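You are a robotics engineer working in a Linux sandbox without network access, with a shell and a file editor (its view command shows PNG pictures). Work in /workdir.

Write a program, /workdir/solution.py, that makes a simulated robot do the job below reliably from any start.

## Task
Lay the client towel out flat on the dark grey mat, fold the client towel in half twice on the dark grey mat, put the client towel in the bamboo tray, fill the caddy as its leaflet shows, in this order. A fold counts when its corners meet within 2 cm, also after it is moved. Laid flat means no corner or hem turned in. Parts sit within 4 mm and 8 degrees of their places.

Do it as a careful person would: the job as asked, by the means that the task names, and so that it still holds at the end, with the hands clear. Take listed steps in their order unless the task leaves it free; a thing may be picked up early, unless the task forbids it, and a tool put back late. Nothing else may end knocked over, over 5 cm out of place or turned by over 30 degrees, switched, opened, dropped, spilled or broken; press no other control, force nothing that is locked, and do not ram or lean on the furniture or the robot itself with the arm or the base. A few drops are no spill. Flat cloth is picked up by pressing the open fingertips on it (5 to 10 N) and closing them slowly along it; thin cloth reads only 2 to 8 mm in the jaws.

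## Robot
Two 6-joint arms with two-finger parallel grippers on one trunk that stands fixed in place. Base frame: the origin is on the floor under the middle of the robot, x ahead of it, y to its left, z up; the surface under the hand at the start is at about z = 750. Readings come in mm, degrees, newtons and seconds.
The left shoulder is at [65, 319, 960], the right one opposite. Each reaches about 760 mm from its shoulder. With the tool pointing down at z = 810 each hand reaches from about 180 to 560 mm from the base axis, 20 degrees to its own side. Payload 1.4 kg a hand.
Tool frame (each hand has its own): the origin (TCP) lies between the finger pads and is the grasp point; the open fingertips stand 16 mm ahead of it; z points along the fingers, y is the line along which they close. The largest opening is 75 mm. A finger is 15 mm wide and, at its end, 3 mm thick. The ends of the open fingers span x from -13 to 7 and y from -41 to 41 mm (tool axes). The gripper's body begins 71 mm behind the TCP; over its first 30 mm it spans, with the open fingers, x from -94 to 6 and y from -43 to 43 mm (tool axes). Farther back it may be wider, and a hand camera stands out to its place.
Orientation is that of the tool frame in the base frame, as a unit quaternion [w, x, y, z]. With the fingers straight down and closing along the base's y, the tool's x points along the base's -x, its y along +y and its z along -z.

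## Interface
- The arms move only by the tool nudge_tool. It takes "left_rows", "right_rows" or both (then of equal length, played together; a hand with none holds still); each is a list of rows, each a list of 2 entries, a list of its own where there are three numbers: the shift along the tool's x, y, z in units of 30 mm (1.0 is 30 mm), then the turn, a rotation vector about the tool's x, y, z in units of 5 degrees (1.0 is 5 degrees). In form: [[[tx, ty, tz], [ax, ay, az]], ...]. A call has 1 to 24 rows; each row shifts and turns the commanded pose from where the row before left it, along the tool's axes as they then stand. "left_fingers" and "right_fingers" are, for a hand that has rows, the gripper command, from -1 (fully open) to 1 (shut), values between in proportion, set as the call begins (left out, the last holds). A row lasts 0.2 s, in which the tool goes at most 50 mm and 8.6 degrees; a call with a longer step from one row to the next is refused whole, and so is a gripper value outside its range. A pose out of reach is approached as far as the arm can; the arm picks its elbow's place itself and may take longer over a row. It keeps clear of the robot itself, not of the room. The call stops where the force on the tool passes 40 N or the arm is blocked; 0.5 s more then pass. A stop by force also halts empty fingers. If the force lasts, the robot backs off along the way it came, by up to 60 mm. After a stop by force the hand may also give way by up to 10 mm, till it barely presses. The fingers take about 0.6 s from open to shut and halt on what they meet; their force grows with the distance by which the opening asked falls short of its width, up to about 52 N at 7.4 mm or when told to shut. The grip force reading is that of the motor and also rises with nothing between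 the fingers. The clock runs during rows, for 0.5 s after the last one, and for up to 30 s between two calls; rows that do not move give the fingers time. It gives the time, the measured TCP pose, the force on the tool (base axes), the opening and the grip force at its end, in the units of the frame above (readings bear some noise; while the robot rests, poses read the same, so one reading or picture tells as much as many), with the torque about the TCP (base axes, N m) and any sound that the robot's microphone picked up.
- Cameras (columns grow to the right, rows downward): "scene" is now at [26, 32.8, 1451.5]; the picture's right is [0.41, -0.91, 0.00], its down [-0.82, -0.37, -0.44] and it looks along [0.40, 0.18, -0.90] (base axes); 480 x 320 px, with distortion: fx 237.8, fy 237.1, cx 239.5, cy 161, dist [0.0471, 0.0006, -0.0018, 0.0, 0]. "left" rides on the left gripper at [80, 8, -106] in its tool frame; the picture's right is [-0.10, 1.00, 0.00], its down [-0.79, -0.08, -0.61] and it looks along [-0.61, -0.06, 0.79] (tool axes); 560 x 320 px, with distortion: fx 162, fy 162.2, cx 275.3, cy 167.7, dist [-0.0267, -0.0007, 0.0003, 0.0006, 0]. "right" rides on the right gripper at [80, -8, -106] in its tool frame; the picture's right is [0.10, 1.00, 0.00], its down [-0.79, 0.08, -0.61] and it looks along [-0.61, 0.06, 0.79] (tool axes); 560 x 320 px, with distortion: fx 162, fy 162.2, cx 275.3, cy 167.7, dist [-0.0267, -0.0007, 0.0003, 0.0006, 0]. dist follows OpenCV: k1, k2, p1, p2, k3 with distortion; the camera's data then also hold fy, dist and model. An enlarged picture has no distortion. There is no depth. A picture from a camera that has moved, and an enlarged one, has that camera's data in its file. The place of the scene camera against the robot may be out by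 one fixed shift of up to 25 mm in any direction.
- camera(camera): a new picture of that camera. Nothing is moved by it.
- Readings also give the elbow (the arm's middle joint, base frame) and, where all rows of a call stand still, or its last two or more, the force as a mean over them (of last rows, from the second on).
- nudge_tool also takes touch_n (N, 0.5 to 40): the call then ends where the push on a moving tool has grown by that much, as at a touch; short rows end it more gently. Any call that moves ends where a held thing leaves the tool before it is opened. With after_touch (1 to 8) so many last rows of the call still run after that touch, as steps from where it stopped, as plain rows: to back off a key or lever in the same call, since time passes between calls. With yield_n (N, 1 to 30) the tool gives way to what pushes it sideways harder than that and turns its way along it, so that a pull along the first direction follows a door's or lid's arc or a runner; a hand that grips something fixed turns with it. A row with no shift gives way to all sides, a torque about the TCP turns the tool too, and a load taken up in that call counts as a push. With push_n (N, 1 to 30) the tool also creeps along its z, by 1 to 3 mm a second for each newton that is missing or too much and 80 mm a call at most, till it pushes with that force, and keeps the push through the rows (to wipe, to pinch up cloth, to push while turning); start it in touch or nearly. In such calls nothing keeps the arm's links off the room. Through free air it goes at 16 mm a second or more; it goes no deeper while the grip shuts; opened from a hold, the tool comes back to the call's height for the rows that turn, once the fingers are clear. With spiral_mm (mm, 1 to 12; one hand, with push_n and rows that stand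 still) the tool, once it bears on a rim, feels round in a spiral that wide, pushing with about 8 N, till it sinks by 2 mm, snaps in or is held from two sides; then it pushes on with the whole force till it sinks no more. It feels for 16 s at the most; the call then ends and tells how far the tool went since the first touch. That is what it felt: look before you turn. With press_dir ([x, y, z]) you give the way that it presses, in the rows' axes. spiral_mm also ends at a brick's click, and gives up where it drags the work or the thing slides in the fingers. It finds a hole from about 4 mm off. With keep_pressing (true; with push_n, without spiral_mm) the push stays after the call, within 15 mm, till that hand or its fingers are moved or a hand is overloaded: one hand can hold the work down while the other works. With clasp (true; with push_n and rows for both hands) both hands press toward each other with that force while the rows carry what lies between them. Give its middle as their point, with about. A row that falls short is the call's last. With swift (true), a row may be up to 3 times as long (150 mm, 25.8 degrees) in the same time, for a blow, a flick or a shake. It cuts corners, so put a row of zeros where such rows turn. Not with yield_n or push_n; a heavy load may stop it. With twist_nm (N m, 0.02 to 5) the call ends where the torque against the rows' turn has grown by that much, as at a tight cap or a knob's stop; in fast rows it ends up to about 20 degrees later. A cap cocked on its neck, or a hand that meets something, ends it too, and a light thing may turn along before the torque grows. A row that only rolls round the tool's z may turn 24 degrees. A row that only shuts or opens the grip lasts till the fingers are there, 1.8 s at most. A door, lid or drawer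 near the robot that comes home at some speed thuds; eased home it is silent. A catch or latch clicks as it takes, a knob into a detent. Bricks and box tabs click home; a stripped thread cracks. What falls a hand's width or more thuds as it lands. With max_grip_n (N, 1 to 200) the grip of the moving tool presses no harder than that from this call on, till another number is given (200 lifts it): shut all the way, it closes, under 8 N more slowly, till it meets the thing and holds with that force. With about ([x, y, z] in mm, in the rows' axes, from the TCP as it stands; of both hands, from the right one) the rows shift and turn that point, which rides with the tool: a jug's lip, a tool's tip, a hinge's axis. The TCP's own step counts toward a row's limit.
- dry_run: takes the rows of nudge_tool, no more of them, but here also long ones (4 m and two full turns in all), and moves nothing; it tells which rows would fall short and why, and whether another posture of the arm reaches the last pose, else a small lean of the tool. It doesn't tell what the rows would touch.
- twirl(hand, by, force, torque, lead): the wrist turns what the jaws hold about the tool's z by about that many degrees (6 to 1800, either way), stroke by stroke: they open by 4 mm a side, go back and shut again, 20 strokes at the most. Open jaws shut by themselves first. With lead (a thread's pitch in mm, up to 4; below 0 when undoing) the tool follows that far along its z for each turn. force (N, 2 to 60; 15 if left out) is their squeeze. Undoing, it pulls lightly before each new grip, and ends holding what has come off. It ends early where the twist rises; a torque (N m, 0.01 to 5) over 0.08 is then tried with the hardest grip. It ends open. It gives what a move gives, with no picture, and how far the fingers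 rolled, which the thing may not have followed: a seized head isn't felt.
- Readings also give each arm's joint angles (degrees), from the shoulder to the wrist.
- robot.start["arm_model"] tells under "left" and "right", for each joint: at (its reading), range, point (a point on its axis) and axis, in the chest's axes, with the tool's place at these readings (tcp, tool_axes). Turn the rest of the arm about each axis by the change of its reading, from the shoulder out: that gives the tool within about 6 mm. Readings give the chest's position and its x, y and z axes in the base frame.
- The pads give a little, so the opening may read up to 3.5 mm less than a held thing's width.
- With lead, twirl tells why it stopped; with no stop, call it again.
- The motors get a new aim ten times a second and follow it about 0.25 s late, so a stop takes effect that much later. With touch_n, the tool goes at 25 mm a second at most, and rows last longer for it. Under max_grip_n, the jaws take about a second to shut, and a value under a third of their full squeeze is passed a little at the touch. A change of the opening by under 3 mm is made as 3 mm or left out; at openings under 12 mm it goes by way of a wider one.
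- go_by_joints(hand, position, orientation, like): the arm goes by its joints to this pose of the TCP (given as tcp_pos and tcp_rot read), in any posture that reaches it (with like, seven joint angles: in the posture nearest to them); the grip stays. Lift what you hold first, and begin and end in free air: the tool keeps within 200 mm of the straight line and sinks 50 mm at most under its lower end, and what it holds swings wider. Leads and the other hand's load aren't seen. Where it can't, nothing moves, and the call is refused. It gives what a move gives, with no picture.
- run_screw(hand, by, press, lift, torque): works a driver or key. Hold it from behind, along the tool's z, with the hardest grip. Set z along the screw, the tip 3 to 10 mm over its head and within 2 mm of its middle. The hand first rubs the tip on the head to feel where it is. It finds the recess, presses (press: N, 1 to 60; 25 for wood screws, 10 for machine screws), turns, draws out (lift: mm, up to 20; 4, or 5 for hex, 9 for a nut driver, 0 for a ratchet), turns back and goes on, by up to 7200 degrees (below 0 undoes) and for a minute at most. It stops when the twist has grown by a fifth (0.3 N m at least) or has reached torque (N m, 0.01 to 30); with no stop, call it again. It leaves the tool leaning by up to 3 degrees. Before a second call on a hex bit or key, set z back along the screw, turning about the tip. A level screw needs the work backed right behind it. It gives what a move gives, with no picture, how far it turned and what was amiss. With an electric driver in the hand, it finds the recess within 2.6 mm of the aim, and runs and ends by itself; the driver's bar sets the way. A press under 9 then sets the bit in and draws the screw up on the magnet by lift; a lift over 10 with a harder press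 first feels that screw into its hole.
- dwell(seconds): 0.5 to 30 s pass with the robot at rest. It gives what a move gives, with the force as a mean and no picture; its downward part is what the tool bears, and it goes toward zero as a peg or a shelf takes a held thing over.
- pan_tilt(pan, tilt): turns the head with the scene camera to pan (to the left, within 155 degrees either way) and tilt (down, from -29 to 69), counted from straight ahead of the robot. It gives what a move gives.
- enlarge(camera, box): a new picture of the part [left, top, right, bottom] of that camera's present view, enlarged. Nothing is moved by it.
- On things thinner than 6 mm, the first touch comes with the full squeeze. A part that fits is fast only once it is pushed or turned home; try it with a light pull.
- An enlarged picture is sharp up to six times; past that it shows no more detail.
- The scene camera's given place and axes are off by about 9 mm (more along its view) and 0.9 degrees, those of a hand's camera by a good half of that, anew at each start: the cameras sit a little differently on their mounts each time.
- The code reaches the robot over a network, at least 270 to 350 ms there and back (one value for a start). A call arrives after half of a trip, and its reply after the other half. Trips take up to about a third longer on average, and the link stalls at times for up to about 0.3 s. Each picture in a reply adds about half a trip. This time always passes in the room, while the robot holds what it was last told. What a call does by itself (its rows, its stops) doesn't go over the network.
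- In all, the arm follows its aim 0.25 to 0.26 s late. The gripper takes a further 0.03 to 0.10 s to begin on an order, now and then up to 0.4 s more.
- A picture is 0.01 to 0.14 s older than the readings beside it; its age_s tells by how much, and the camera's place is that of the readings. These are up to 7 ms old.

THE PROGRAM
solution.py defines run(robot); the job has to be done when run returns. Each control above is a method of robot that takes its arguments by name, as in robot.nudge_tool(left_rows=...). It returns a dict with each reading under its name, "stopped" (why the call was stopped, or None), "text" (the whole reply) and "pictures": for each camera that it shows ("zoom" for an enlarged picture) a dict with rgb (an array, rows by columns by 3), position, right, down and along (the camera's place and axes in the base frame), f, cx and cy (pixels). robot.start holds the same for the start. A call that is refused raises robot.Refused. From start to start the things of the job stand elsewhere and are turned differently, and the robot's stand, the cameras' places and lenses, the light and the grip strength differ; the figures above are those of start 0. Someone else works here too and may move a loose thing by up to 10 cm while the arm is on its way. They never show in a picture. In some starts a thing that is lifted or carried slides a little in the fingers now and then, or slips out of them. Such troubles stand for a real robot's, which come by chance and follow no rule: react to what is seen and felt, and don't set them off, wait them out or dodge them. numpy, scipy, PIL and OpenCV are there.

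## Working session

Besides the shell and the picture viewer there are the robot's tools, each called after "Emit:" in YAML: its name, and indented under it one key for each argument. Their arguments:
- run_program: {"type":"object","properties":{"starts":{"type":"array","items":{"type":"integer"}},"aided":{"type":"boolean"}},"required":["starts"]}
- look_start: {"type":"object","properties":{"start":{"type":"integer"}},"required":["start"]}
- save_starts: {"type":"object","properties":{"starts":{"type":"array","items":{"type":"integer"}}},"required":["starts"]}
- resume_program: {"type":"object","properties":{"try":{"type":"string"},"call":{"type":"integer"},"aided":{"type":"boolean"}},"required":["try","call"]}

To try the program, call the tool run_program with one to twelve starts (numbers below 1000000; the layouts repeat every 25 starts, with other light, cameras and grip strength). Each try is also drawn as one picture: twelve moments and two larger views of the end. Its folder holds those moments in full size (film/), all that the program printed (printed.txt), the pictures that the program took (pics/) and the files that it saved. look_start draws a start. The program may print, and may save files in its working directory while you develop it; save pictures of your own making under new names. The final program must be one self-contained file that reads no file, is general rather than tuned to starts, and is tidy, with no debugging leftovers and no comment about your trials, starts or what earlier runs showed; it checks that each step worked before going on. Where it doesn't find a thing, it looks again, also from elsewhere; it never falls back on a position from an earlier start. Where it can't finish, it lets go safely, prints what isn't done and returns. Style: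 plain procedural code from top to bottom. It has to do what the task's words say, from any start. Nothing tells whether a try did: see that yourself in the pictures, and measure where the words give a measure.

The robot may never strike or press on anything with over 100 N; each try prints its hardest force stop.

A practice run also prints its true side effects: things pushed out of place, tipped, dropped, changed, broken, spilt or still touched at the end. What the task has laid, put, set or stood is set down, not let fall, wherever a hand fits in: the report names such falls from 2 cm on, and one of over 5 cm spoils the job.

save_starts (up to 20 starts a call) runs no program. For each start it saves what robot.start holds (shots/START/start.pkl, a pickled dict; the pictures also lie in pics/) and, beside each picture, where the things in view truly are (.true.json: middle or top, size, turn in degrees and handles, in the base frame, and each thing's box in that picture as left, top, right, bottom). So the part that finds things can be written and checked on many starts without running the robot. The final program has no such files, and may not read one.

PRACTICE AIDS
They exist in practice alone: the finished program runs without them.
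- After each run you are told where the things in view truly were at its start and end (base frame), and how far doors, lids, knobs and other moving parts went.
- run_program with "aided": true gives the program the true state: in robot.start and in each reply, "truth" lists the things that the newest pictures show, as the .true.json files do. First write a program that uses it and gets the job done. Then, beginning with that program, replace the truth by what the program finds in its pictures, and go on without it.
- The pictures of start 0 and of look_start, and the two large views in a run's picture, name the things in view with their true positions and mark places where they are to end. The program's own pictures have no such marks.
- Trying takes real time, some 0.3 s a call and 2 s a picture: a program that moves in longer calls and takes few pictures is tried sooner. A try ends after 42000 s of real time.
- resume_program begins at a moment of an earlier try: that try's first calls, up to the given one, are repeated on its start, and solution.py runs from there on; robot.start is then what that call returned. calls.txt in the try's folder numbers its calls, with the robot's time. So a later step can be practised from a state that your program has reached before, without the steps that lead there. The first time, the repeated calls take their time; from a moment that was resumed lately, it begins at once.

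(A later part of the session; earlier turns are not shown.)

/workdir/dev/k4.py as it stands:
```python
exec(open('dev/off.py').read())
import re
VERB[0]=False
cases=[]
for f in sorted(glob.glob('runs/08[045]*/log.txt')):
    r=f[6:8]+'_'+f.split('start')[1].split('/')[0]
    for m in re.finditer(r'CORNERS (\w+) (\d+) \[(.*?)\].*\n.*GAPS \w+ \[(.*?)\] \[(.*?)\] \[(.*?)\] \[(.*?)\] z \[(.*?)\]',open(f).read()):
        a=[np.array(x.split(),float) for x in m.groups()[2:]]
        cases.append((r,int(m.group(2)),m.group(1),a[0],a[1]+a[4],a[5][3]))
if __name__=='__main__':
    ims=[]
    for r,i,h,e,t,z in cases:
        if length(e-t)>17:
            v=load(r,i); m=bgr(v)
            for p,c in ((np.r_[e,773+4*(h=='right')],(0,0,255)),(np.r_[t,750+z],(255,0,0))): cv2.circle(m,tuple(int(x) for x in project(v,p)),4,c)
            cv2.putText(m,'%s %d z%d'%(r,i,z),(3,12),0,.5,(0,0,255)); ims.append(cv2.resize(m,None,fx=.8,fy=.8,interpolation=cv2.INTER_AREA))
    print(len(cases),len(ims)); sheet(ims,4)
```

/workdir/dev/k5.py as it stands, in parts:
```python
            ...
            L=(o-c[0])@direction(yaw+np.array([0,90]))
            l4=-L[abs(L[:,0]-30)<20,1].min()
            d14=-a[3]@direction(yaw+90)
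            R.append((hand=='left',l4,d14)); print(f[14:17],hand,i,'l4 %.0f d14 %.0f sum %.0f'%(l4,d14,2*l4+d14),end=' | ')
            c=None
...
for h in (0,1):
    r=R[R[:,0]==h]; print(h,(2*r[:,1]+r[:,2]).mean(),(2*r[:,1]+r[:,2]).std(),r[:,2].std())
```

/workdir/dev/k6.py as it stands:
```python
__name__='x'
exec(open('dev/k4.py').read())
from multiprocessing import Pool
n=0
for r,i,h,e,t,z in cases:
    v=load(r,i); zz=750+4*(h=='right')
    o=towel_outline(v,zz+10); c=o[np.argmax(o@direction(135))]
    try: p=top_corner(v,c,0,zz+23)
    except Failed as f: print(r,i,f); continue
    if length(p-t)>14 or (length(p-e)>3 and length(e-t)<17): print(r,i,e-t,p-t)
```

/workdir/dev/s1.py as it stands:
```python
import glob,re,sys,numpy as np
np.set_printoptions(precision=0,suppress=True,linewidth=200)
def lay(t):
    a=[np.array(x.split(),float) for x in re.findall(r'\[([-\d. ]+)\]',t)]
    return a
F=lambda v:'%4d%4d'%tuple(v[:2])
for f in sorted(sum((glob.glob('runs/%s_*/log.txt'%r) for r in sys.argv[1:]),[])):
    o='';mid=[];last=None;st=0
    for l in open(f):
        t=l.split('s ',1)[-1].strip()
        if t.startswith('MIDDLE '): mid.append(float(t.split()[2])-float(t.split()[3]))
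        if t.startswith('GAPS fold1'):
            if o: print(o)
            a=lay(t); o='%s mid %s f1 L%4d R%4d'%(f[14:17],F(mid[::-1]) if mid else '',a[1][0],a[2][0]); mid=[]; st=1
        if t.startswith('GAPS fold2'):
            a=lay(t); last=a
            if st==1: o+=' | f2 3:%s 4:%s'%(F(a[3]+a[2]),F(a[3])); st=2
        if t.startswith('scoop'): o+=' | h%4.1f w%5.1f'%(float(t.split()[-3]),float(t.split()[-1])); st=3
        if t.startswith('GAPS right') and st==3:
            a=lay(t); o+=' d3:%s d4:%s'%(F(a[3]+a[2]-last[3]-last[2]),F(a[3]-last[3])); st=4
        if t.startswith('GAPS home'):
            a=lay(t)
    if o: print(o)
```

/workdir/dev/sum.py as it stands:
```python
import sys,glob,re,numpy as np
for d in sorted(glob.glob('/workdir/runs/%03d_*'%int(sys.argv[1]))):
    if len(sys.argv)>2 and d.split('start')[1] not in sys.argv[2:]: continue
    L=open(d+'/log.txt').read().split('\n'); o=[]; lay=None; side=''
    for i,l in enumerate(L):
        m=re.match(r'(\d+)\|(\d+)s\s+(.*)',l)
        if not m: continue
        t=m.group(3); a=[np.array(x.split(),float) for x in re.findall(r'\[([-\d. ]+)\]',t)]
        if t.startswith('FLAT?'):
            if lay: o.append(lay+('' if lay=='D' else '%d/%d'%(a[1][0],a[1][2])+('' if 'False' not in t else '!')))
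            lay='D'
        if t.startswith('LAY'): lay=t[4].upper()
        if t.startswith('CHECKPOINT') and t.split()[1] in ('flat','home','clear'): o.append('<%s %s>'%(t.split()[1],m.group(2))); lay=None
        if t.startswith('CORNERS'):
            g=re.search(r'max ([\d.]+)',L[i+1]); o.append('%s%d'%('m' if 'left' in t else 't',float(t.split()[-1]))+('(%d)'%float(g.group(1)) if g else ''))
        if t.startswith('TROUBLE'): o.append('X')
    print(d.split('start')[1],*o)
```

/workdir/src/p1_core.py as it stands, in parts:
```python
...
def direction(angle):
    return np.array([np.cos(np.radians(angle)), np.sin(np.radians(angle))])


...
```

Emit:
run_program:
  starts: [225,226,227,228,229,231,233,234,235,236,247,248]
  aided: true

```text
start 225: the program ran to its end; ended at 2301 s after 1091 calls; force stops 0; side effects: towel tray was pushed out of place; client towel is still touched; picture: runs/098_start225/film.png
truly, at the start (base frame, mm): client towel middle [377.0, 177.0, 774.0], its own corners [[275.0, 150.0, 753.0], [400.0, 201.0, 753.0], [509.0, 234.0, 753.0], [272.0, 138.0, 753.0]], 22% lying open; dark grey mat top [380.0, 250.0, 750.0], turned -90.0 degrees; bamboo tray top [395.0, -98.0, 754.0], turned -110.0 degrees; manicure caddy middle [445.0, 593.0, 770.0], turned -92.0 degrees; base coat bottle middle [262.0, 658.0, 797.0], turned 111.0 degrees; cherry polish bottle middle [396.0, 388.0, 789.0], turned 161.0 degrees; top coat bottle middle [210.0, 575.0, 797.0], turned -2.0 degrees; nail prep bottle middle [337.0, 662.0, 797.0], turned -92.0 degrees; small oil bottle middle [247.0, 441.0, 764.0], turned 179.0 degrees; hand cream tube middle [203.0, 621.0, 800.0], turned 87.0 degrees; nail dusting brush middle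 [205.0, 758.0, 765.0], turned -3.0 degrees; bamboo tray middle [395.0, -98.0, 760.0], turned -110.0 degrees; caddy board middle [345.0, 596.0, 754.0], turned -92.0 degrees
truly, at the end (base frame, mm): client towel middle [350.0, 171.0, 768.0], its own corners [[331.0, 271.0, 772.0], [290.0, 166.0, 753.0], [382.0, 98.0, 753.0], [357.0, 216.0, 753.0]], 28% lying open; dark grey mat top [380.0, 250.0, 750.0], turned -90.0 degrees; bamboo tray top [377.0, -256.0, 754.0], turned -4.0 degrees; manicure caddy middle [445.0, 593.0, 770.0], turned -92.0 degrees; base coat bottle middle [262.0, 658.0, 797.0], turned 111.0 degrees; cherry polish bottle middle [313.0, 751.0, 789.0], turned -159.0 degrees; top coat bottle middle [210.0, 575.0, 797.0], turned -2.0 degrees; nail prep bottle middle [337.0, 662.0, 797.0], turned -92.0 degrees; small oil bottle middle [310.0, 559.0, 797.0], turned 12.0 degrees; hand cream tube middle [203.0, 621.0, 800.0], turned 87.0 degrees; nail dusting brush middle [205.0, 758.0, 765.0], turned -3.0 degrees; bamboo tray middle [377.0, -256.0, 760.0], turned -4.0 degrees; caddy board middle [345.0, 596.0, 754.0], turned -92.0 degrees
Trouble: the towel's corners are 42 mm apart
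Trouble: the towel's top layer could not be pinched

start 226: the program ran to its end; ended at 2305 s after 1022 calls; force stops 0; side effects: towel tray was pushed out of place; picture: runs/098_start226/film.png
truly, at the start (base frame, mm): client towel middle [330.0, 220.0, 779.0], its own corners [[244.0, 164.0, 753.0], [350.0, 249.0, 753.0], [447.0, 294.0, 753.0], [231.0, 186.0, 778.0]], 19% lying open; dark grey mat top [380.0, 250.0, 750.0], turned -90.0 degrees; bamboo tray top [374.0, -22.0, 754.0], turned -83.0 degrees; manicure caddy middle [504.0, 531.0, 770.0], turned 98.0 degrees; base coat bottle middle [237.0, 513.0, 797.0], turned -139.0 degrees; cherry polish bottle middle [340.0, 447.0, 764.0], turned 1.0 degrees; top coat bottle middle [315.0, 669.0, 797.0], turned -155.0 degrees; nail prep bottle middle [373.0, 688.0, 797.0], turned -40.0 degrees; small oil bottle middle [391.0, 607.0, 797.0], turned 10.0 degrees; hand cream tube middle [476.0, 748.0, 764.0], turned 175.0 degrees; nail dusting brush middle [223.0, 581.0, 796.0], turned 89.0 degrees; bamboo tray middle [374.0, -22.0, 760.0], turned -83.0 degrees; caddy board middle [373.0, 593.0, 754.0], turned -91.0 degrees
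truly, at the end (base frame, mm): client towel middle [368.0, 319.0, 763.0], its own corners [[314.0, 425.0, 765.0], [313.0, 414.0, 759.0], [305.0, 424.0, 753.0], [312.0, 414.0, 770.0]], 26% lying open; dark grey mat top [380.0, 250.0, 750.0], turned -90.0 degrees; bamboo tray top [371.0, -223.0, 754.0], turned -2.0 degrees; manicure caddy middle [504.0, 531.0, 770.0], turned 98.0 degrees; base coat bottle middle [237.0, 513.0, 797.0], turned -139.0 degrees; cherry polish bottle middle [315.0, 561.0, 797.0], turned 110.0 degrees; top coat bottle middle [315.0, 669.0, 797.0], turned -155.0 degrees; nail prep bottle middle [373.0, 688.0, 797.0], turned -40.0 degrees; small oil bottle middle [391.0, 607.0, 797.0], turned 10.0 degrees; hand cream tube middle [476.0, 748.0, 764.0], turned 175.0 degrees; nail dusting brush middle [223.0, 581.0, 796.0], turned 89.0 degrees; bamboo tray middle [371.0, -223.0, 760.0], turned -2.0 degrees; caddy board middle [373.0, 593.0, 754.0], turned -91.0 degrees; caddy leaflet middle [754.0, 512.0, 883.0], turned -103.0 degrees
Trouble: the left hand has no hold on the towel
Trouble: the fold came out crooked
Trouble: a move was stopped: stopped in row 7 (left hand): the held thing left the tool; the commanded pose is now the measured one

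start 227: the program ran to its end; ended at 2301 s after 1053 calls; force stops 0; side effects: towel tray was pushed out of place; client towel is still touched; picture: runs/098_start227/film.png
truly, at the start (base frame, mm): client towel middle [301.0, 206.0, 777.0], its own corners [[217.0, 144.0, 753.0], [319.0, 231.0, 753.0], [426.0, 284.0, 753.0], [197.0, 161.0, 789.0]], 18% lying open; dark grey mat top [380.0, 250.0, 750.0], turned -90.0 degrees; bamboo tray top [343.0, -44.0, 754.0], turned -68.0 degrees; manicure caddy middle [478.0, 656.0, 770.0], turned 115.0 degrees; base coat bottle middle [214.0, 502.0, 797.0], turned -3.0 degrees; cherry polish bottle middle [376.0, 439.0, 764.0], turned -178.0 degrees; top coat bottle middle [304.0, 450.0, 764.0], turned 179.0 degrees; nail prep bottle middle [279.0, 636.0, 797.0], turned 87.0 degrees; small oil bottle middle [355.0, 544.0, 797.0], turned -83.0 degrees; hand cream tube middle [200.0, 583.0, 800.0], turned -15.0 degrees; nail dusting brush middle [293.0, 692.0, 796.0], turned -105.0 degrees; bamboo tray middle [343.0, -44.0, 760.0], turned -68.0 degrees; caddy board middle [355.0, 600.0, 754.0], turned -90.0 degrees
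truly, at the end (base frame, mm): client towel middle [388.0, 238.0, 754.0], its own corners [[267.0, 440.0, 754.0], [237.0, 45.0, 753.0], [532.0, 46.0, 753.0], [513.0, 431.0, 758.0]], 93% lying open; dark grey mat top [380.0, 250.0, 750.0], turned -90.0 degrees; manicure caddy middle [478.0, 656.0, 770.0], turned 115.0 degrees; base coat bottle middle [214.0, 502.0, 797.0], turned -3.0 degrees; cherry polish bottle middle [280.0, 560.0, 797.0], turned -25.0 degrees; top coat bottle middle [209.0, 759.0, 789.0], turned 44.0 degrees; nail prep bottle middle [279.0, 636.0, 797.0], turned 87.0 degrees; small oil bottle middle [355.0, 544.0, 797.0], turned -83.0 degrees; hand cream tube middle [200.0, 583.0, 800.0], turned -15.0 degrees; nail dusting brush middle [293.0, 692.0, 796.0], turned -105.0 degrees; caddy board middle [355.0, 600.0, 754.0], turned -90.0 degrees; caddy leaflet middle [714.0, 633.0, 883.0], turned -87.0 degrees; bamboo tray middle [384.0, -223.0, 760.0], turned -2.0 degrees; buffer block middle [958.0, 150.0, 762.0], turned -110.0 degrees
Trouble: a move was stopped: stopped in row 5 (left hand): the held thing left the tool; the commanded pose is now the measured one
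Trouble: the towel's corners are 38 mm apart
Trouble: the towel's top layer could not be pinched
Trouble: the left hand does not get the middle of its hem

start 228: the program ran to its end; ended at 2301 s after 1108 calls; force stops 0; side effects: towel tray was pushed out of place; client towel is still touched; picture: runs/098_start228/film.png
truly, at the start (base frame, mm): client towel middle [380.0, 206.0, 779.0], its own corners [[274.0, 199.0, 753.0], [410.0, 216.0, 753.0], [523.0, 185.0, 757.0], [282.0, 225.0, 776.0]], 18% lying open; dark grey mat top [380.0, 300.0, 750.0], turned -90.0 degrees; bamboo tray top [389.0, -31.0, 754.0], turned -74.0 degrees; manicure caddy middle [467.0, 676.0, 770.0], turned -7.0 degrees; base coat bottle middle [226.0, 639.0, 797.0], turned -178.0 degrees; cherry polish bottle middle [230.0, 709.0, 797.0], turned 80.0 degrees; top coat bottle middle [495.0, 564.0, 797.0], turned 56.0 degrees; nail prep bottle middle [276.0, 674.0, 797.0], turned 4.0 degrees; small oil bottle middle [335.0, 741.0, 797.0], turned -8.0 degrees; hand cream tube middle [223.0, 583.0, 800.0], turned 49.0 degrees; nail dusting brush middle [451.0, 509.0, 765.0], turned 9.0 degrees; bamboo tray middle [389.0, -31.0, 760.0], turned -74.0 degrees; caddy board middle [348.0, 648.0, 754.0], turned -88.0 degrees
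truly, at the end (base frame, mm): client towel middle [323.0, 252.0, 755.0], its own corners [[279.0, 465.0, 759.0], [242.0, 73.0, 759.0], [396.0, 45.0, 757.0], [484.0, 422.0, 753.0]], 80% lying open; dark grey mat top [380.0, 300.0, 750.0], turned -90.0 degrees; manicure caddy middle [467.0, 676.0, 770.0], turned -7.0 degrees; base coat bottle middle [226.0, 639.0, 797.0], turned -178.0 degrees; cherry polish bottle middle [230.0, 710.0, 797.0], turned 80.0 degrees; top coat bottle middle [495.0, 564.0, 797.0], turned 56.0 degrees; nail prep bottle middle [276.0, 674.0, 797.0], turned 4.0 degrees; small oil bottle middle [335.0, 741.0, 797.0], turned -8.0 degrees; hand cream tube middle [223.0, 583.0, 800.0], turned 49.0 degrees; nail dusting brush middle [302.0, 608.0, 796.0], turned -177.0 degrees; caddy board middle [348.0, 648.0, 754.0], turned -88.0 degrees; bamboo tray middle [376.0, -259.0, 760.0], turned -3.0 degrees; caddy leaflet middle [725.0, 604.0, 883.0], turned -85.0 degrees
Trouble: the towel's top layer could not be pinched
Trouble: the towel's top layer could not be pinched
Trouble: the towel's top layer could not be pinched
Trouble: the towel's corners are 20 mm apart

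start 229: the program ran to its end; ended at 1716 s after 828 calls; force stops 0; side effects: towel tray was pushed out of place; picture: runs/098_start229/film.png
truly, at the start (base frame, mm): client towel middle [319.0, 228.0, 779.0], its own corners [[242.0, 159.0, 753.0], [334.0, 259.0, 753.0], [432.0, 321.0, 753.0], [229.0, 172.0, 777.0]], 18% lying open; bamboo tray top [374.0, -112.0, 754.0], turned -88.0 degrees; manicure caddy middle [493.0, 626.0, 770.0], turned -67.0 degrees; base coat bottle middle [222.0, 637.0, 797.0], turned 147.0 degrees; cherry polish bottle middle [213.0, 505.0, 797.0], turned -81.0 degrees; top coat bottle middle [290.0, 663.0, 797.0], turned -84.0 degrees; nail prep bottle middle [373.0, 436.0, 764.0], turned 2.0 degrees; small oil bottle middle [286.0, 445.0, 764.0], turned -177.0 degrees; hand cream tube middle [281.0, 611.0, 800.0], turned 135.0 degrees; nail dusting brush middle [357.0, 659.0, 796.0], turned 129.0 degrees; bamboo tray middle [374.0, -112.0, 760.0], turned -88.0 degrees; caddy board middle [355.0, 600.0, 754.0], turned -90.0 degrees
truly, at the end (base frame, mm): client towel middle [372.0, -189.0, 767.0], its own corners [[310.0, -98.0, 776.0], [315.0, -92.0, 757.0], [311.0, -92.0, 762.0], [309.0, -87.0, 773.0]], 26% lying open; dark grey mat top [380.0, 250.0, 750.0], turned -90.0 degrees; bamboo tray top [376.0, -224.0, 754.0], turned -4.0 degrees; manicure caddy middle [493.0, 626.0, 770.0], turned -67.0 degrees; base coat bottle middle [222.0, 637.0, 797.0], turned 147.0 degrees; cherry polish bottle middle [213.0, 505.0, 797.0], turned -81.0 degrees; top coat bottle middle [290.0, 663.0, 797.0], turned -84.0 degrees; nail prep bottle middle [363.0, 558.0, 797.0], turned -132.0 degrees; small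 oil bottle middle [200.0, 750.0, 789.0], turned 56.0 degrees; hand cream tube middle [281.0, 611.0, 800.0], turned 135.0 degrees; nail dusting brush middle [357.0, 659.0, 796.0], turned 129.0 degrees; bamboo tray middle [376.0, -224.0, 760.0], turned -4.0 degrees; caddy board middle [355.0, 600.0, 754.0], turned -90.0 degrees
Trouble: the gripper's body would meet the table
Trouble: the left hand does not get the middle of its hem
Trouble: the towel's top layer could not be pinched

start 231: the program ran to its end; ended at 2305 s after 1077 calls; force stops 0; side effects: towel tray was pushed out of place; client towel is still touched; picture: runs/098_start231/film.png
truly, at the start (base frame, mm): client towel middle [346.0, 183.0, 778.0], its own corners [[265.0, 123.0, 753.0], [366.0, 211.0, 753.0], [467.0, 256.0, 753.0], [254.0, 138.0, 772.0]], 18% lying open; dark grey mat top [380.0, 250.0, 750.0], turned -90.0 degrees; bamboo tray top [316.0, -19.0, 754.0], turned -91.0 degrees; manicure caddy middle [458.0, 583.0, 770.0], turned -90.0 degrees; base coat bottle middle [248.0, 661.0, 797.0], turned -70.0 degrees; cherry polish bottle middle [301.0, 739.0, 764.0], turned -179.0 degrees; top coat bottle middle [304.0, 535.0, 797.0], turned 19.0 degrees; nail prep bottle middle [361.0, 666.0, 797.0], turned 158.0 degrees; small oil bottle middle [202.0, 504.0, 797.0], turned 48.0 degrees; hand cream tube middle [370.0, 526.0, 800.0], turned 1.0 degrees; nail dusting brush middle [348.0, 583.0, 796.0], turned -90.0 degrees; bamboo tray middle [316.0, -19.0, 760.0], turned -91.0 degrees; caddy board middle [358.0, 583.0, 754.0], turned -90.0 degrees
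truly, at the end (base frame, mm): client towel middle [279.0, 241.0, 975.0], its own corners [[284.0, 44.0, 1033.0], [284.0, 407.0, 1068.0], [235.0, 440.0, 871.0], [251.0, 53.0, 845.0]], 18% lying open; dark grey mat top [380.0, 250.0, 750.0], turned -90.0 degrees; bamboo tray top [374.0, -241.0, 754.0], turned -2.0 degrees; manicure caddy middle [458.0, 583.0, 770.0], turned -90.0 degrees; base coat bottle middle [248.0, 661.0, 797.0], turned -70.0 degrees; cherry polish bottle middle [301.0, 739.0, 764.0], turned -179.0 degrees; top coat bottle middle [304.0, 535.0, 797.0], turned 19.0 degrees; nail prep bottle middle [361.0, 666.0, 797.0], turned 158.0 degrees; small oil bottle middle [202.0, 504.0, 797.0], turned 48.0 degrees; hand cream tube middle [370.0, 526.0, 800.0], turned 1.0 degrees; nail dusting brush middle [348.0, 583.0, 796.0], turned -90.0 degrees; caddy board middle [358.0, 583.0, 754.0], turned -90.0 degrees; bamboo tray middle [374.0, -241.0, 760.0], turned -2.0 degrees
Trouble: the left hand does not get the middle of its hem
Trouble: the left hand does not get the middle of its hem
Trouble: the left hand does not get the middle of its hem
Trouble: the left hand does not get the middle of its hem

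start 233: the program ran to its end; ended at 2305 s after 1071 calls; force stops 0; side effects: towel tray was pushed out of place; client towel is still touched; picture: runs/098_start233/film.png
truly, at the start (base frame, mm): client towel middle [295.0, 214.0, 779.0], its own corners [[227.0, 134.0, 753.0], [308.0, 243.0, 753.0], [414.0, 310.0, 753.0], [214.0, 134.0, 781.0]], 20% lying open; dark grey mat top [380.0, 250.0, 750.0], turned -90.0 degrees; bamboo tray top [394.0, 2.0, 754.0], turned -70.0 degrees; manicure caddy middle [498.0, 623.0, 770.0], turned 103.0 degrees; base coat bottle middle [205.0, 758.0, 764.0], turned -180.0 degrees; cherry polish bottle middle [332.0, 683.0, 797.0], turned 128.0 degrees; top coat bottle middle [388.0, 570.0, 797.0], turned -9.0 degrees; nail prep bottle middle [200.0, 591.0, 797.0], turned 81.0 degrees; small oil bottle middle [281.0, 583.0, 797.0], turned 21.0 degrees; hand cream tube middle [283.0, 525.0, 800.0], turned -65.0 degrees; nail dusting brush middle [368.0, 464.0, 765.0], turned 175.0 degrees; bamboo tray middle [394.0, 2.0, 760.0], turned -70.0 degrees; caddy board middle [350.0, 602.0, 754.0], turned -90.0 degrees
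truly, at the end (base frame, mm): client towel middle [327.0, 175.0, 758.0], its own corners [[505.0, 244.0, 753.0], [279.0, -65.0, 770.0], [441.0, 163.0, 759.0], [321.0, 322.0, 757.0]], 51% lying open; dark grey mat top [380.0, 250.0, 750.0], turned -90.0 degrees; bamboo tray top [375.0, -239.0, 754.0], turned -4.0 degrees; manicure caddy middle [498.0, 623.0, 770.0], turned 103.0 degrees; base coat bottle middle [205.0, 758.0, 764.0], turned -180.0 degrees; cherry polish bottle middle [332.0, 683.0, 797.0], turned 128.0 degrees; top coat bottle middle [388.0, 570.0, 797.0], turned -9.0 degrees; nail prep bottle middle [200.0, 591.0, 797.0], turned 81.0 degrees; small oil bottle middle [281.0, 583.0, 797.0], turned 21.0 degrees; hand cream tube middle [283.0, 525.0, 800.0], turned -65.0 degrees; nail dusting brush middle [243.0, 647.0, 796.0], turned -91.0 degrees; bamboo tray middle [375.0, -239.0, 760.0], turned -4.0 degrees; caddy board middle [350.0, 602.0, 754.0], turned -90.0 degrees; caddy leaflet middle [764.0, 562.0, 883.0], turned -79.0 degrees
Trouble: the right hand does not get the middle of its hem
Trouble: the towel's corners are 19 mm apart
Trouble: the left hand has no hold on the towel
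Trouble: the right hand does not get the middle of its hem
Trouble: a move was stopped: stopped in row 4 (left hand): the held thing left the tool; the commanded pose is now the measured one
Trouble: a move was stopped: stopped in row 24 (left hand): the held thing left the tool; the commanded pose is now the measured one

start 234: the program ran to its end; ended at 1983 s after 931 calls; force stops 0; side effects: towel tray was pushed out of place; picture: runs/098_start234/film.png
truly, at the start (base frame, mm): client towel middle [300.0, 162.0, 778.0], its own corners [[223.0, 94.0, 753.0], [318.0, 191.0, 753.0], [424.0, 236.0, 753.0], [208.0, 112.0, 773.0]], 18% lying open; dark grey mat top [380.0, 150.0, 750.0], turned -90.0 degrees; bamboo tray top [333.0, -106.0, 754.0], turned -94.0 degrees; manicure caddy middle [488.0, 493.0, 770.0], turned -94.0 degrees; base coat bottle middle [348.0, 523.0, 797.0], turned 9.0 degrees; cherry polish bottle middle [383.0, 418.0, 797.0], turned -44.0 degrees; top coat bottle middle [337.0, 591.0, 797.0], turned 151.0 degrees; nail prep bottle middle [389.0, 588.0, 797.0], turned 160.0 degrees; small oil bottle middle [270.0, 578.0, 797.0], turned 111.0 degrees; hand cream tube middle [313.0, 426.0, 800.0], turned 48.0 degrees; nail dusting brush middle [241.0, 522.0, 796.0], turned 92.0 degrees; bamboo tray middle [333.0, -106.0, 760.0], turned -94.0 degrees; caddy board middle [388.0, 501.0, 754.0], turned -94.0 degrees
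truly, at the end (base frame, mm): client towel middle [371.0, -305.0, 767.0], its own corners [[302.0, -205.0, 768.0], [301.0, -210.0, 762.0], [310.0, -202.0, 757.0], [313.0, -214.0, 774.0]], 26% lying open; dark grey mat top [380.0, 150.0, 750.0], turned -90.0 degrees; bamboo tray top [381.0, -320.0, 754.0], turned -3.0 degrees; manicure caddy middle [488.0, 493.0, 770.0], turned -94.0 degrees; base coat bottle middle [348.0, 523.0, 797.0], turned 9.0 degrees; cherry polish bottle middle [383.0, 418.0, 797.0], turned -44.0 degrees; top coat bottle middle [337.0, 591.0, 797.0], turned 151.0 degrees; nail prep bottle middle [389.0, 588.0, 797.0], turned 160.0 degrees; small oil bottle middle [270.0, 578.0, 797.0], turned 111.0 degrees; hand cream tube middle [313.0, 426.0, 800.0], turned 48.0 degrees; nail dusting brush middle [241.0, 522.0, 796.0], turned 92.0 degrees; bamboo tray middle [381.0, -320.0, 760.0], turned -3.0 degrees; caddy board middle [388.0, 501.0, 754.0], turned -94.0 degrees
Trouble: the left hand does not get the middle of its hem
Trouble: the towel clings to a finger

start 235: the program ran to its end; ended at 711 s after 351 calls; force stops 0; side effects: towel tray was pushed out of place; picture: runs/098_start235/film.png
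truly, at the start (base frame, mm): client towel middle [309.0, 183.0, 777.0], its own corners [[229.0, 120.0, 753.0], [328.0, 210.0, 753.0], [427.0, 261.0, 753.0], [213.0, 136.0, 775.0]], 17% lying open; dark grey mat top [380.0, 250.0, 750.0], turned -90.0 degrees; bamboo tray top [398.0, -73.0, 754.0], turned -110.0 degrees; manicure caddy middle [461.0, 533.0, 770.0], turned 87.0 degrees; base coat bottle middle [217.0, 643.0, 797.0], turned 117.0 degrees; cherry polish bottle middle [458.0, 716.0, 764.0], turned -9.0 degrees; top coat bottle middle [214.0, 496.0, 797.0], turned -59.0 degrees; nail prep bottle middle [261.0, 566.0, 797.0], turned -73.0 degrees; small oil bottle middle [307.0, 670.0, 797.0], turned -111.0 degrees; hand cream tube middle [204.0, 586.0, 800.0], turned 97.0 degrees; nail dusting brush middle [361.0, 507.0, 796.0], turned -178.0 degrees; bamboo tray middle [398.0, -73.0, 760.0], turned -110.0 degrees; caddy board middle [359.0, 577.0, 754.0], turned -97.0 degrees
truly, at the end (base frame, mm): client towel middle [404.0, 232.0, 753.0], its own corners [[555.0, 37.0, 753.0], [550.0, 431.0, 753.0], [265.0, 430.0, 753.0], [260.0, 32.0, 753.0]], 99% lying open; dark grey mat top [380.0, 250.0, 750.0], turned -90.0 degrees; bamboo tray top [384.0, -219.0, 754.0], turned -2.0 degrees; manicure caddy middle [461.0, 533.0, 770.0], turned 87.0 degrees; base coat bottle middle [217.0, 643.0, 797.0], turned 117.0 degrees; cherry polish bottle middle [458.0, 716.0, 764.0], turned -9.0 degrees; top coat bottle middle [214.0, 496.0, 797.0], turned -59.0 degrees; nail prep bottle middle [261.0, 566.0, 797.0], turned -73.0 degrees; small oil bottle middle [307.0, 670.0, 797.0], turned -111.0 degrees; hand cream tube middle [204.0, 586.0, 800.0], turned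 97.0 degrees; nail dusting brush middle [361.0, 507.0, 796.0], turned -178.0 degrees; bamboo tray middle [384.0, -219.0, 760.0], turned -2.0 degrees; caddy board middle [359.0, 577.0, 754.0], turned -97.0 degrees
Trouble: the left hand has no room at the towel
Trouble: the left hand has no room at the towel
Trouble: the left hand has no room at the towel
Trouble: the left hand has no room at the towel
Trouble: the left hand has no room at the towel
Trouble: the left hand has no room at the towel
Trouble: the left hand has no room at the towel

start 236: the program ran to its end; ended at 2301 s after 1116 calls; force stops 0; side effects: towel tray was pushed out of place; client towel is still touched; picture: runs/098_start236/film.png
truly, at the start (base frame, mm): client towel middle [336.0, 267.0, 773.0], its own corners [[235.0, 224.0, 753.0], [353.0, 299.0, 753.0], [475.0, 340.0, 753.0], [238.0, 235.0, 786.0]], 25% lying open; dark grey mat top [380.0, 300.0, 750.0], turned -90.0 degrees; bamboo tray top [380.0, -50.0, 754.0], turned -101.0 degrees; manicure caddy middle [470.0, 637.0, 770.0], turned 109.0 degrees; base coat bottle middle [207.0, 730.0, 797.0], turned -1.0 degrees; cherry polish bottle middle [318.0, 572.0, 797.0], turned -24.0 degrees; top coat bottle middle [244.0, 645.0, 797.0], turned 171.0 degrees; nail prep bottle middle [287.0, 755.0, 797.0], turned 123.0 degrees; small oil bottle middle [329.0, 659.0, 797.0], turned -130.0 degrees; hand cream tube middle [268.0, 699.0, 800.0], turned 28.0 degrees; nail dusting brush middle [360.0, 739.0, 796.0], turned -169.0 degrees; bamboo tray middle [380.0, -50.0, 760.0], turned -101.0 degrees; caddy board middle [376.0, 678.0, 754.0], turned -81.0 degrees
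truly, at the end (base frame, mm): client towel middle [422.0, 279.0, 755.0], its own corners [[274.0, 94.0, 755.0], [300.0, 491.0, 755.0], [513.0, 465.0, 753.0], [504.0, 110.0, 753.0]], 84% lying open; dark grey mat top [380.0, 300.0, 750.0], turned -90.0 degrees; manicure caddy middle [470.0, 637.0, 770.0], turned 109.0 degrees; base coat bottle middle [207.0, 730.0, 797.0], turned -1.0 degrees; cherry polish bottle middle [318.0, 572.0, 797.0], turned -24.0 degrees; top coat bottle middle [244.0, 645.0, 797.0], turned 171.0 degrees; nail prep bottle middle [287.0, 755.0, 797.0], turned 123.0 degrees; small oil bottle middle [329.0, 659.0, 797.0], turned -130.0 degrees; hand cream tube middle [268.0, 699.0, 800.0], turned 28.0 degrees; nail dusting brush middle [360.0, 739.0, 796.0], turned -169.0 degrees; caddy leaflet middle [704.0, 652.0, 883.0], turned -81.0 degrees; caddy board middle [376.0, 678.0, 754.0], turned -81.0 degrees; bamboo tray middle [385.0, -231.0, 760.0], turned -3.0 degrees
Trouble: the left hand does not get the middle of its hem
Trouble: the right hand does not get the middle of its hem
Trouble: the right hand does not get the middle of its hem
Trouble: the right hand does not get the middle of its hem

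start 247: the program ran to its end; ended at 2301 s after 1037 calls; force stops 0; side effects: towel tray was pushed out of place; picture: runs/098_start247/film.png
truly, at the start (base frame, mm): client towel middle [333.0, 229.0, 778.0], its own corners [[248.0, 168.0, 753.0], [351.0, 255.0, 753.0], [456.0, 310.0, 753.0], [235.0, 191.0, 777.0]], 18% lying open; dark grey mat top [380.0, 250.0, 750.0], turned -90.0 degrees; bamboo tray top [396.0, -75.0, 754.0], turned -96.0 degrees; manicure caddy middle [455.0, 600.0, 770.0], turned -90.0 degrees; base coat bottle middle [228.0, 625.0, 797.0], turned 95.0 degrees; cherry polish bottle middle [345.0, 534.0, 797.0], turned -90.0 degrees; top coat bottle middle [275.0, 648.0, 797.0], turned -91.0 degrees; nail prep bottle middle [354.0, 627.0, 797.0], turned -71.0 degrees; small oil bottle middle [297.0, 516.0, 797.0], turned -45.0 degrees; hand cream tube middle [196.0, 677.0, 800.0], turned -159.0 degrees; nail dusting brush middle [207.0, 462.0, 765.0], turned 0.0 degrees; bamboo tray middle [396.0, -75.0, 760.0], turned -96.0 degrees; caddy board middle [355.0, 600.0, 754.0], turned -90.0 degrees
truly, at the end (base frame, mm): client towel middle [411.0, 235.0, 754.0], its own corners [[260.0, 40.0, 755.0], [281.0, 438.0, 762.0], [530.0, 430.0, 753.0], [487.0, 45.0, 753.0]], 89% lying open; dark grey mat top [380.0, 250.0, 750.0], turned -90.0 degrees; manicure caddy middle [455.0, 600.0, 770.0], turned -90.0 degrees; base coat bottle middle [228.0, 625.0, 797.0], turned 95.0 degrees; cherry polish bottle middle [345.0, 534.0, 797.0], turned -90.0 degrees; top coat bottle middle [275.0, 648.0, 797.0], turned -91.0 degrees; nail prep bottle middle [354.0, 627.0, 797.0], turned -71.0 degrees; small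 oil bottle middle [297.0, 516.0, 797.0], turned -45.0 degrees; hand cream tube middle [196.0, 677.0, 800.0], turned -159.0 degrees; nail dusting brush middle [318.0, 753.0, 788.0], turned 89.0 degrees; bamboo tray middle [378.0, -220.0, 760.0], turned -3.0 degrees; caddy board middle [355.0, 600.0, 754.0], turned -90.0 degrees
Trouble: a move was stopped: stopped in row 19 (right hand): the held thing left the tool; the commanded pose is now the measured one

start 248: the program ran to its end; ended at 2301 s after 1097 calls; force stops 0; side effects: towel tray was pushed out of place; picture: runs/098_start248/film.png
truly, at the start (base frame, mm): client towel middle [359.0, 190.0, 778.0], its own corners [[267.0, 140.0, 753.0], [380.0, 215.0, 753.0], [505.0, 236.0, 753.0], [258.0, 163.0, 779.0]], 20% lying open; dark grey mat top [380.0, 250.0, 750.0], turned -90.0 degrees; bamboo tray top [393.0, -78.0, 754.0], turned -76.0 degrees; manicure caddy middle [475.0, 649.0, 770.0], turned -68.0 degrees; base coat bottle middle [195.0, 683.0, 797.0], turned -110.0 degrees; cherry polish bottle middle [332.0, 583.0, 797.0], turned 133.0 degrees; top coat bottle middle [281.0, 637.0, 797.0], turned -89.0 degrees; nail prep bottle middle [218.0, 604.0, 797.0], turned -74.0 degrees; small oil bottle middle [342.0, 674.0, 797.0], turned 118.0 degrees; hand cream tube middle [252.0, 554.0, 800.0], turned 67.0 degrees; nail dusting brush middle [268.0, 745.0, 765.0], turned -177.0 degrees; bamboo tray middle [393.0, -78.0, 760.0], turned -76.0 degrees; caddy board middle [350.0, 605.0, 754.0], turned -89.0 degrees
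truly, at the end (base frame, mm): client towel middle [359.0, 307.0, 764.0], its own corners [[285.0, 397.0, 783.0], [288.0, 407.0, 763.0], [290.0, 408.0, 753.0], [304.0, 359.0, 801.0]], 27% lying open; dark grey mat top [380.0, 250.0, 750.0], turned -90.0 degrees; bamboo tray top [375.0, -228.0, 754.0], turned -2.0 degrees; manicure caddy middle [475.0, 649.0, 770.0], turned -68.0 degrees; base coat bottle middle [195.0, 683.0, 797.0], turned -110.0 degrees; cherry polish bottle middle [332.0, 583.0, 797.0], turned 133.0 degrees; hand cream tube middle [252.0, 554.0, 800.0], turned 67.0 degrees; nail dusting brush middle [268.0, 745.0, 765.0], turned -177.0 degrees; bamboo tray middle [375.0, -228.0, 760.0], turned -2.0 degrees; caddy board middle [350.0, 605.0, 754.0], turned -89.0 degrees
Trouble: the left hand does not get the middle of its hem
Trouble: the left hand does not get the middle of its hem
Trouble: the left hand does not get the middle of its hem
```

```bash
cd /workdir; python3 dev/sum.py 098 | cut -c1-330; python3 dev/s1.py 098 | cut -c1-120; for f in runs/098_*/log.txt; do grep "MIDDLE \|GAPS fold1\|CHECKPOINT flat" $f | awk '{ if ($2=="MIDDLE") printf "%s%d ", substr($3,1,1), $4-$5; else if ($2=="GAPS") printf "F "; else printf "| "}'; echo; done; grep -A8 "TOWEL FLAT" runs/098_start235/log.txt | head -8 | cut -c1-200
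```

```text
225 D D C218/35! D C263/278 H268/277 H291/279 <flat 1096> m19(23) m10(13) t16(22) t6(10) <home 1427> D C215/256 H297/282 <flat 1804> m33(45) m38(39) m51(43) m38(36) X X
226 D C90/212! D X C275/172! D C221/232 H285/281 <flat 1040> X X D C199/283 H285/285 C231/226 H257/231! C212/185 H291/278 <flat 2036> m23(28) m7(13)
227 X D C269/284 H279/282 <flat 728> m28(51) m34(42) X X D C253/289 H291/257 C251/217 H294/284 <flat 1922> X H275/271
228 D C252/239 H292/282 <flat 586> m16(23) X m13(15) X m16(16) X m15(20) m16(18) X D C267/289 C264/263 H256/239 C193/209! H259/244 C170/173 D C215/233!
229 X D C4/230! D C251/230 H283/282 <flat 1006> X H282/292 <flat 1262> m14(16) X m12(15) t26(27) t14(17) t9(11) <home 1716>
231 D D C240/237! H296/294 <flat 615> X H288/290 <flat 917> X H282/295 <flat 1219> X H293/294 <flat 1524> X H279/286 C203/233! H297/255 H271/261 C196/210!
233 D C244/214 H291/291 <flat 608> X H289/279 <flat 848> m29(34) m8(11) t31(30) t15(14) X X D D C216/235! H268/285! C248/244 H281/296 <flat 1858> X X H126/290! X C250/104! D
234 D C279/279 <flat 369> X H277/269 H287/272 C227/220 H247/251 X H123/261 D C246/207! H277/268 H283/285! C252/295! H292/279 <flat 1690> m34(36) m8(14) t31(33) t9(14) <home 1983>
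235 D C234/289 H273/290 H296/285 <flat 591> X <flat 613> X <flat 631> X <flat 650> X <flat 669> X <flat 687> X <flat 706> X
236 D C250/244 H277/288 C283/281 <flat 572> X H293/272 C217/201! H236/246 H240/239 C136/187 D C256/237 H282/288 <flat 1578> X <flat 1706> X <flat 1840> X H275/297 C222/228 H257/241
247 D C251/7! D C258/275! H288/256! X C280/285! D C234/234! H296/284 <flat 1290> m28(31) m12(13) t25(25) t3(13) <home 1596> D C273/276 H258/263 H262/273 C259/257 H266/265
248 D C237/207 H283/281 <flat 485> X H285/277 H282/259 C243/236 H290/283 <flat 1090> X H286/291 <flat 1356> X H277/295 H257/268! C214/195! H274/236 C240/210 H287/285 <flat 2123>
225 mid   -1   0 f1 L  -6 R  -7 | f2 3:   3   1 4:   9 -21 | h 3.5 w  8.7 d3:   1   3 d4:  -1  -6
225 mid   -4 -13 f1 L  -9 R  21 | f2 3:  16   5 4:  -8 -33
226 mid  -23 -25 f1 L  33 R  -3
226 mid   -3 -42 f1 L   9 R   1 | f2 3:   8   1 4:   2 -26
227 mid  -22 -25 f1 L  30 R  -8 | f2 3:   0 -17 4:   0 -31
228 mid   -4  -4 f1 L  -2 R  -5 | f2 3:   2   5 4:   8 -17
229 mid   -7   1 f1 L  -2 R  -6 | f2 3:   1  11 4:   0  -5 | h 2.1 w  8.7 d3:  -6  -8 d4:  -8 -18
233 mid   -1   1 f1 L  -8 R  -3 | f2 3:  -9   0 4: -14 -31 | h 5.4 w  8.6 d3:  -1  -4 d4: -12 -18
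234 mid   -3   0 f1 L -10 R  -4 | f2 3: -10  -3 4: -14 -33 | h 5.2 w  8.5 d3:   2  -3 d4:  -4 -19
247 mid    0 -15 f1 L  -6 R   4 | f2 3:   5  -2 4:  -6 -30 | h 5.4 w  8.6 d3:   1   0 d4:  -1 -17
248 mid    0   2 f1 L  -1 R -15
| r-2 l0 l-1 F | r-13 l-4 F 
| r3 l-25 l-23 F | r-9 l1 l-42 l-3 F 
| r5 r2 l-27 l-25 l-22 F | r-3 l-25 l-25 l-25 
| r-4 l-4 F 
| r0 l1 l3 l2 | r1 l-7 F 
| r-33 r-2 l0 l3 l3 | r-29 r0 l5 l4 l4 | r-29 r0 l4 l4 l2 | r-31 r0 l4 l4 l3 
| r-21 r-23 r-22 | r1 l1 l-1 F | r7 r8 r6 
| r4 l3 l0 l0 | r0 l-3 F 
| | | | | | | 
| r5 r3 l4 l-35 l-33 | r11 r12 r11 | r12 r10 r11 | r13 r9 r8 
| r-15 l0 F 
| r2 l0 l2 l1 | r0 l3 l5 l3 | r0 l2 l1 l1 | r0 l2 l2 l0 F 
273|589s TOWEL FLAT [[548, 16, 753], [550, 410, 753], [265, 414, 753], [253, 16, 753]] open 0.99 top 762.0 sides [394. 285. 398. 295.]
274|591s CHECKPOINT flat wall 1724
274|591s TROUBLE the left hand has no room at the towel
281|599s TOWEL bad [[548, 16, 753], [550, 410, 753], [265, 414, 753], [253, 16, 753]] open 0.99 top 762.0 sides [394. 285. 398. 295.]
281|599s SEEN 1.03 [([251, 17], 94), ([543, 16], 98), ([546, 407], 99), ([262, 413], 95)]
283|605s again tray [ 373.5 -243.4   87.2] [ 372.5 -240.    87.2] 0.82
287|610s TOWEL state [[548, 16, 753], [550, 410, 753], [265, 414, 753], [253, 16, 753]] open 0.99 top 762.0 sides [394. 285. 398. 295.]
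287|610s SEEN 1.05 [([252, 17], 95), ([548, 17], 97), ([550, 410], 100), ([265, 416], 95)]
```

```bash
cd /workdir && python3 - <<'E'
s=open('dev/k5.py').read()
s=s.replace("l4=-L[abs(L[:,0]-30)<20,1].min()","l4=L[abs(L[:,1]+20)<15,0].max()").replace("d14=-a[3]@direction(yaw+90)","d14=max(0,(np.array([-a[3],a[1]-a[3],a[2]])@direction(yaw)).max())").replace("2*l4+d14","l4-d14").replace("2*r[:,1]+r[:,2]","r[:,1]-r[:,2]").replace("print(f[14:17],hand,i,'l4 %.0f d14 %.0f sum %.0f'%(l4,d14,l4-d14),end=' | ')","print(hand[0],'%.0f-%.0f=%.0f'%(l4,d14,l4-d14),end=' | ')").replace("    print()","    print(f[14:17])")
open('dev/k6.py','w').write(s)
E
python3 dev/k6.py 096 098; python3 - <<'E'
import glob
for f in sorted(glob.glob('/workdir/runs/098_*/log.txt')):
    o='';on=False
    for l in open(f):
        t=l.split('s ',1)[-1].strip()
        if t.startswith('CORNERS'): on=True; o+=' | %s%d'%(t.split()[1][0],float(t.split()[-1]))
        elif t.startswith(('SEEN','again')): on=False
        elif t.startswith('pinch') and on: o+=' '+t.split()[-1]
    if o: print(f[14:26],o)
E
grep -B8 -A12 "clings" runs/098_start234/log.txt | cut -c1-170 | grep -v "^.*SEEN\|hems" | head -30
```

```text
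l 161-7=154 | l 149-0=149 | l 143-0=143 | r 150-1=149 | r 146-0=146 | 200
l 169-6=163 | r 160-12=149 | r 159-4=155 | 201
l 155-0=155 | l 149-0=149 | r 148-3=146 | r 150-4=146 | r 147-0=147 | 202
l 158-5=153 | l 142-3=140 | r 146-8=138 | r 149-13=136 | r 146-7=140 | 203
l 155-0=155 | l 139-0=139 | 204
l 155-5=150 | l 151-4=148 | r 149-5=144 | r 142-0=142 | 206
l 160-14=146 | l 168-22=146 | r 118-25=93 | r 157-16=141 | r 157-15=142 | 208
l 150-1=149 | r 114-13=101 | r 143-5=139 | l 161-12=149 | 209
l 147-0=147 | l 149-0=149 | r 148-1=148 | r 140-0=140 | 210
l 171-14=158 | r 166-30=136 | r 175-28=147 | r 168-23=145 | r 164-14=151 | l 154-0=154 | l 144-0=144 | r 151-6=145 | r 143-0=143 | 211
l 144-0=144 | l 149-0=149 | r 151-1=151 | r 152-0=152 | 222
l 140-0=140 | r 105-0=105 | r 149-0=149 | r 149-0=149 | 224
l 159-0=159 | l 163-1=162 | r 152-3=148 | r 144-0=144 | l 166-26=140 | l 138-23=115 | l 111-37=74 | l 131-29=103 | 225
l 165-5=160 | l 151-1=150 | 226
l 167-32=135 | l 143-32=110 | 227
l 162-0=162 | l 146-0=146 | l 151-4=146 | l 162-15=147 | l 156-12=144 | 228
l 156-1=155 | l 154-7=147 | r 158-15=143 | r 147-6=141 | r 145-4=141 | 229
231
l 166-14=152 | l 152-2=150 | r 156-13=144 | r 139-0=139 | 233
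l 164-14=150 | l 150-1=149 | r 151-5=146 | r 143-0=143 | 234
235
236
l 166-10=156 | l 147-0=147 | r 152-3=149 | r 152-1=151 | 247
248
0 141.480734679416 12.623033998633577 8.187120348257986
1 145.32711914652606 15.658794122800895 10.146952515173076
098_start225  | l19 4.1 | l10 | r16 3.8 | r6 | l33 5.8 | l38 4.9 | l51 4.9 | l38
098_start226  | l23 4.9 | l7
098_start227  | l28 5.3 | l34
098_start228  | l16 6.2 7.0 7.0 1.9 0.0 | l13 7.8 8.1 0.0 0.5 7.6 | l16 7.0 7.8 6.5 0.0 0.0 | l15 7.8 3.8 | l16
098_start229  | l14 6.3 1.9 7.0 1.3 7.0 | l12 | r26 4.0 | r14 4.9 | r9
098_start233  | l29 4.0 | l8 | r31 3.6 | r15
098_start234  | l34 4.0 | l8 | r31 4.0 | r9
098_start247  | l28 5.5 | l12 | r25 3.9 | r3
457|974s hem end right False [90.  0.  5.]
457|974s hem end left False [-90.   0.   0.]
460|984s TOWEL sheet [[195, -68, 1063], [219, 313, 1020], [197, 323, 830], [183, -70, 827]] open 0.12 top 1071.0 sides [382.  24. 393.  12.]
474|1010s SHORT ["right hand out of reach, approached as far as the arm can: row 1 (row 1: the arm can't take that pose from this posture; short by 0.0 mm and 0.0 degrees
475|1011s SHORT ["right hand out of reach, approached as far as the arm can: row 1 (row 1: the arm can't take that pose from this posture; short by 0.0 mm and 0.0 degrees
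476|1012s SHORT ["right hand out of reach, approached as far as the arm can: row 1 (row 1: the arm can't take that pose from this posture; short by 13.0 mm and 0.0 degree
477|1013s SHORT ["right hand out of reach, approached as far as the arm can: row 2 (row 2: the arm can't take that pose from this posture; short by 19.0 mm and 0.0 degree
478|1014s SHORT ["right hand out of reach, approached as far as the arm can: row 2 (row 2: the arm can't take that pose from this posture; short by 18.0 mm and 0.0 degree
480|1021s TROUBLE the towel clings to a finger
492|1045s TOWEL state [[281, -44, 760], [520, 256, 753], [289, 325, 754], [243, -71, 755]] open 0.62 top 783.0 sides [384. 241. 399.  47.]
492|1045s FLAT? [243.6 -70.6 366.8 -79.6 542.4 261.3 289.1 325.1] [123.6 383.4 261.2 398.3] [True, True, True, True] 27.37 -16.4
496|1054s locate left [-16.1 -13.4   2.9   0.5  -2.9   2.8] [ 0.3 -0.4 -1.7 -0.   0.2 -0. ] [323] 1
501|1066s pinch left [523.1 252.8 765.9] [15.8  4.8  1.4] [0.9 0.7 3.6] [0.6 1.  1.6] shut [0.8 2.4 1.8] w 2.5
507|1084s TOWEL tail [[371, -26, 766], [498, 201, 963], [487, 208, 753], [304, -59, 753]] open 0.41 top 985.0 sides [260.  13. 324.  75.]
509|1089s locate right [-15.6 -15.3   2.2  -0.7   1.5  -2.5] [-0.  -0.9 -0.1 -0.   0.   0.2] [113] 1
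514|1105s pinch right [320.2 -46.3 766. ] [41.5  0.   0. ] [-0.6 -1.3  2.5] [-1.2 -1.3  1.3] shut [-0.3 -1.2  1.5] w 5.2
517|1113s TOWEL sheet [[544, -3, 771], [512, 286, 990], [562, 169, 799], [525, -156, 1012]] open 0.26 top 1013.0 sides [291. 127. 327. 154.]
540|1159s TOWEL state [[510, 11, 753], [248, 286, 753], [456, 183, 753], [279, -152, 763]] open 0.56 top 779.0 sides [380. 232. 379. 283.]
```

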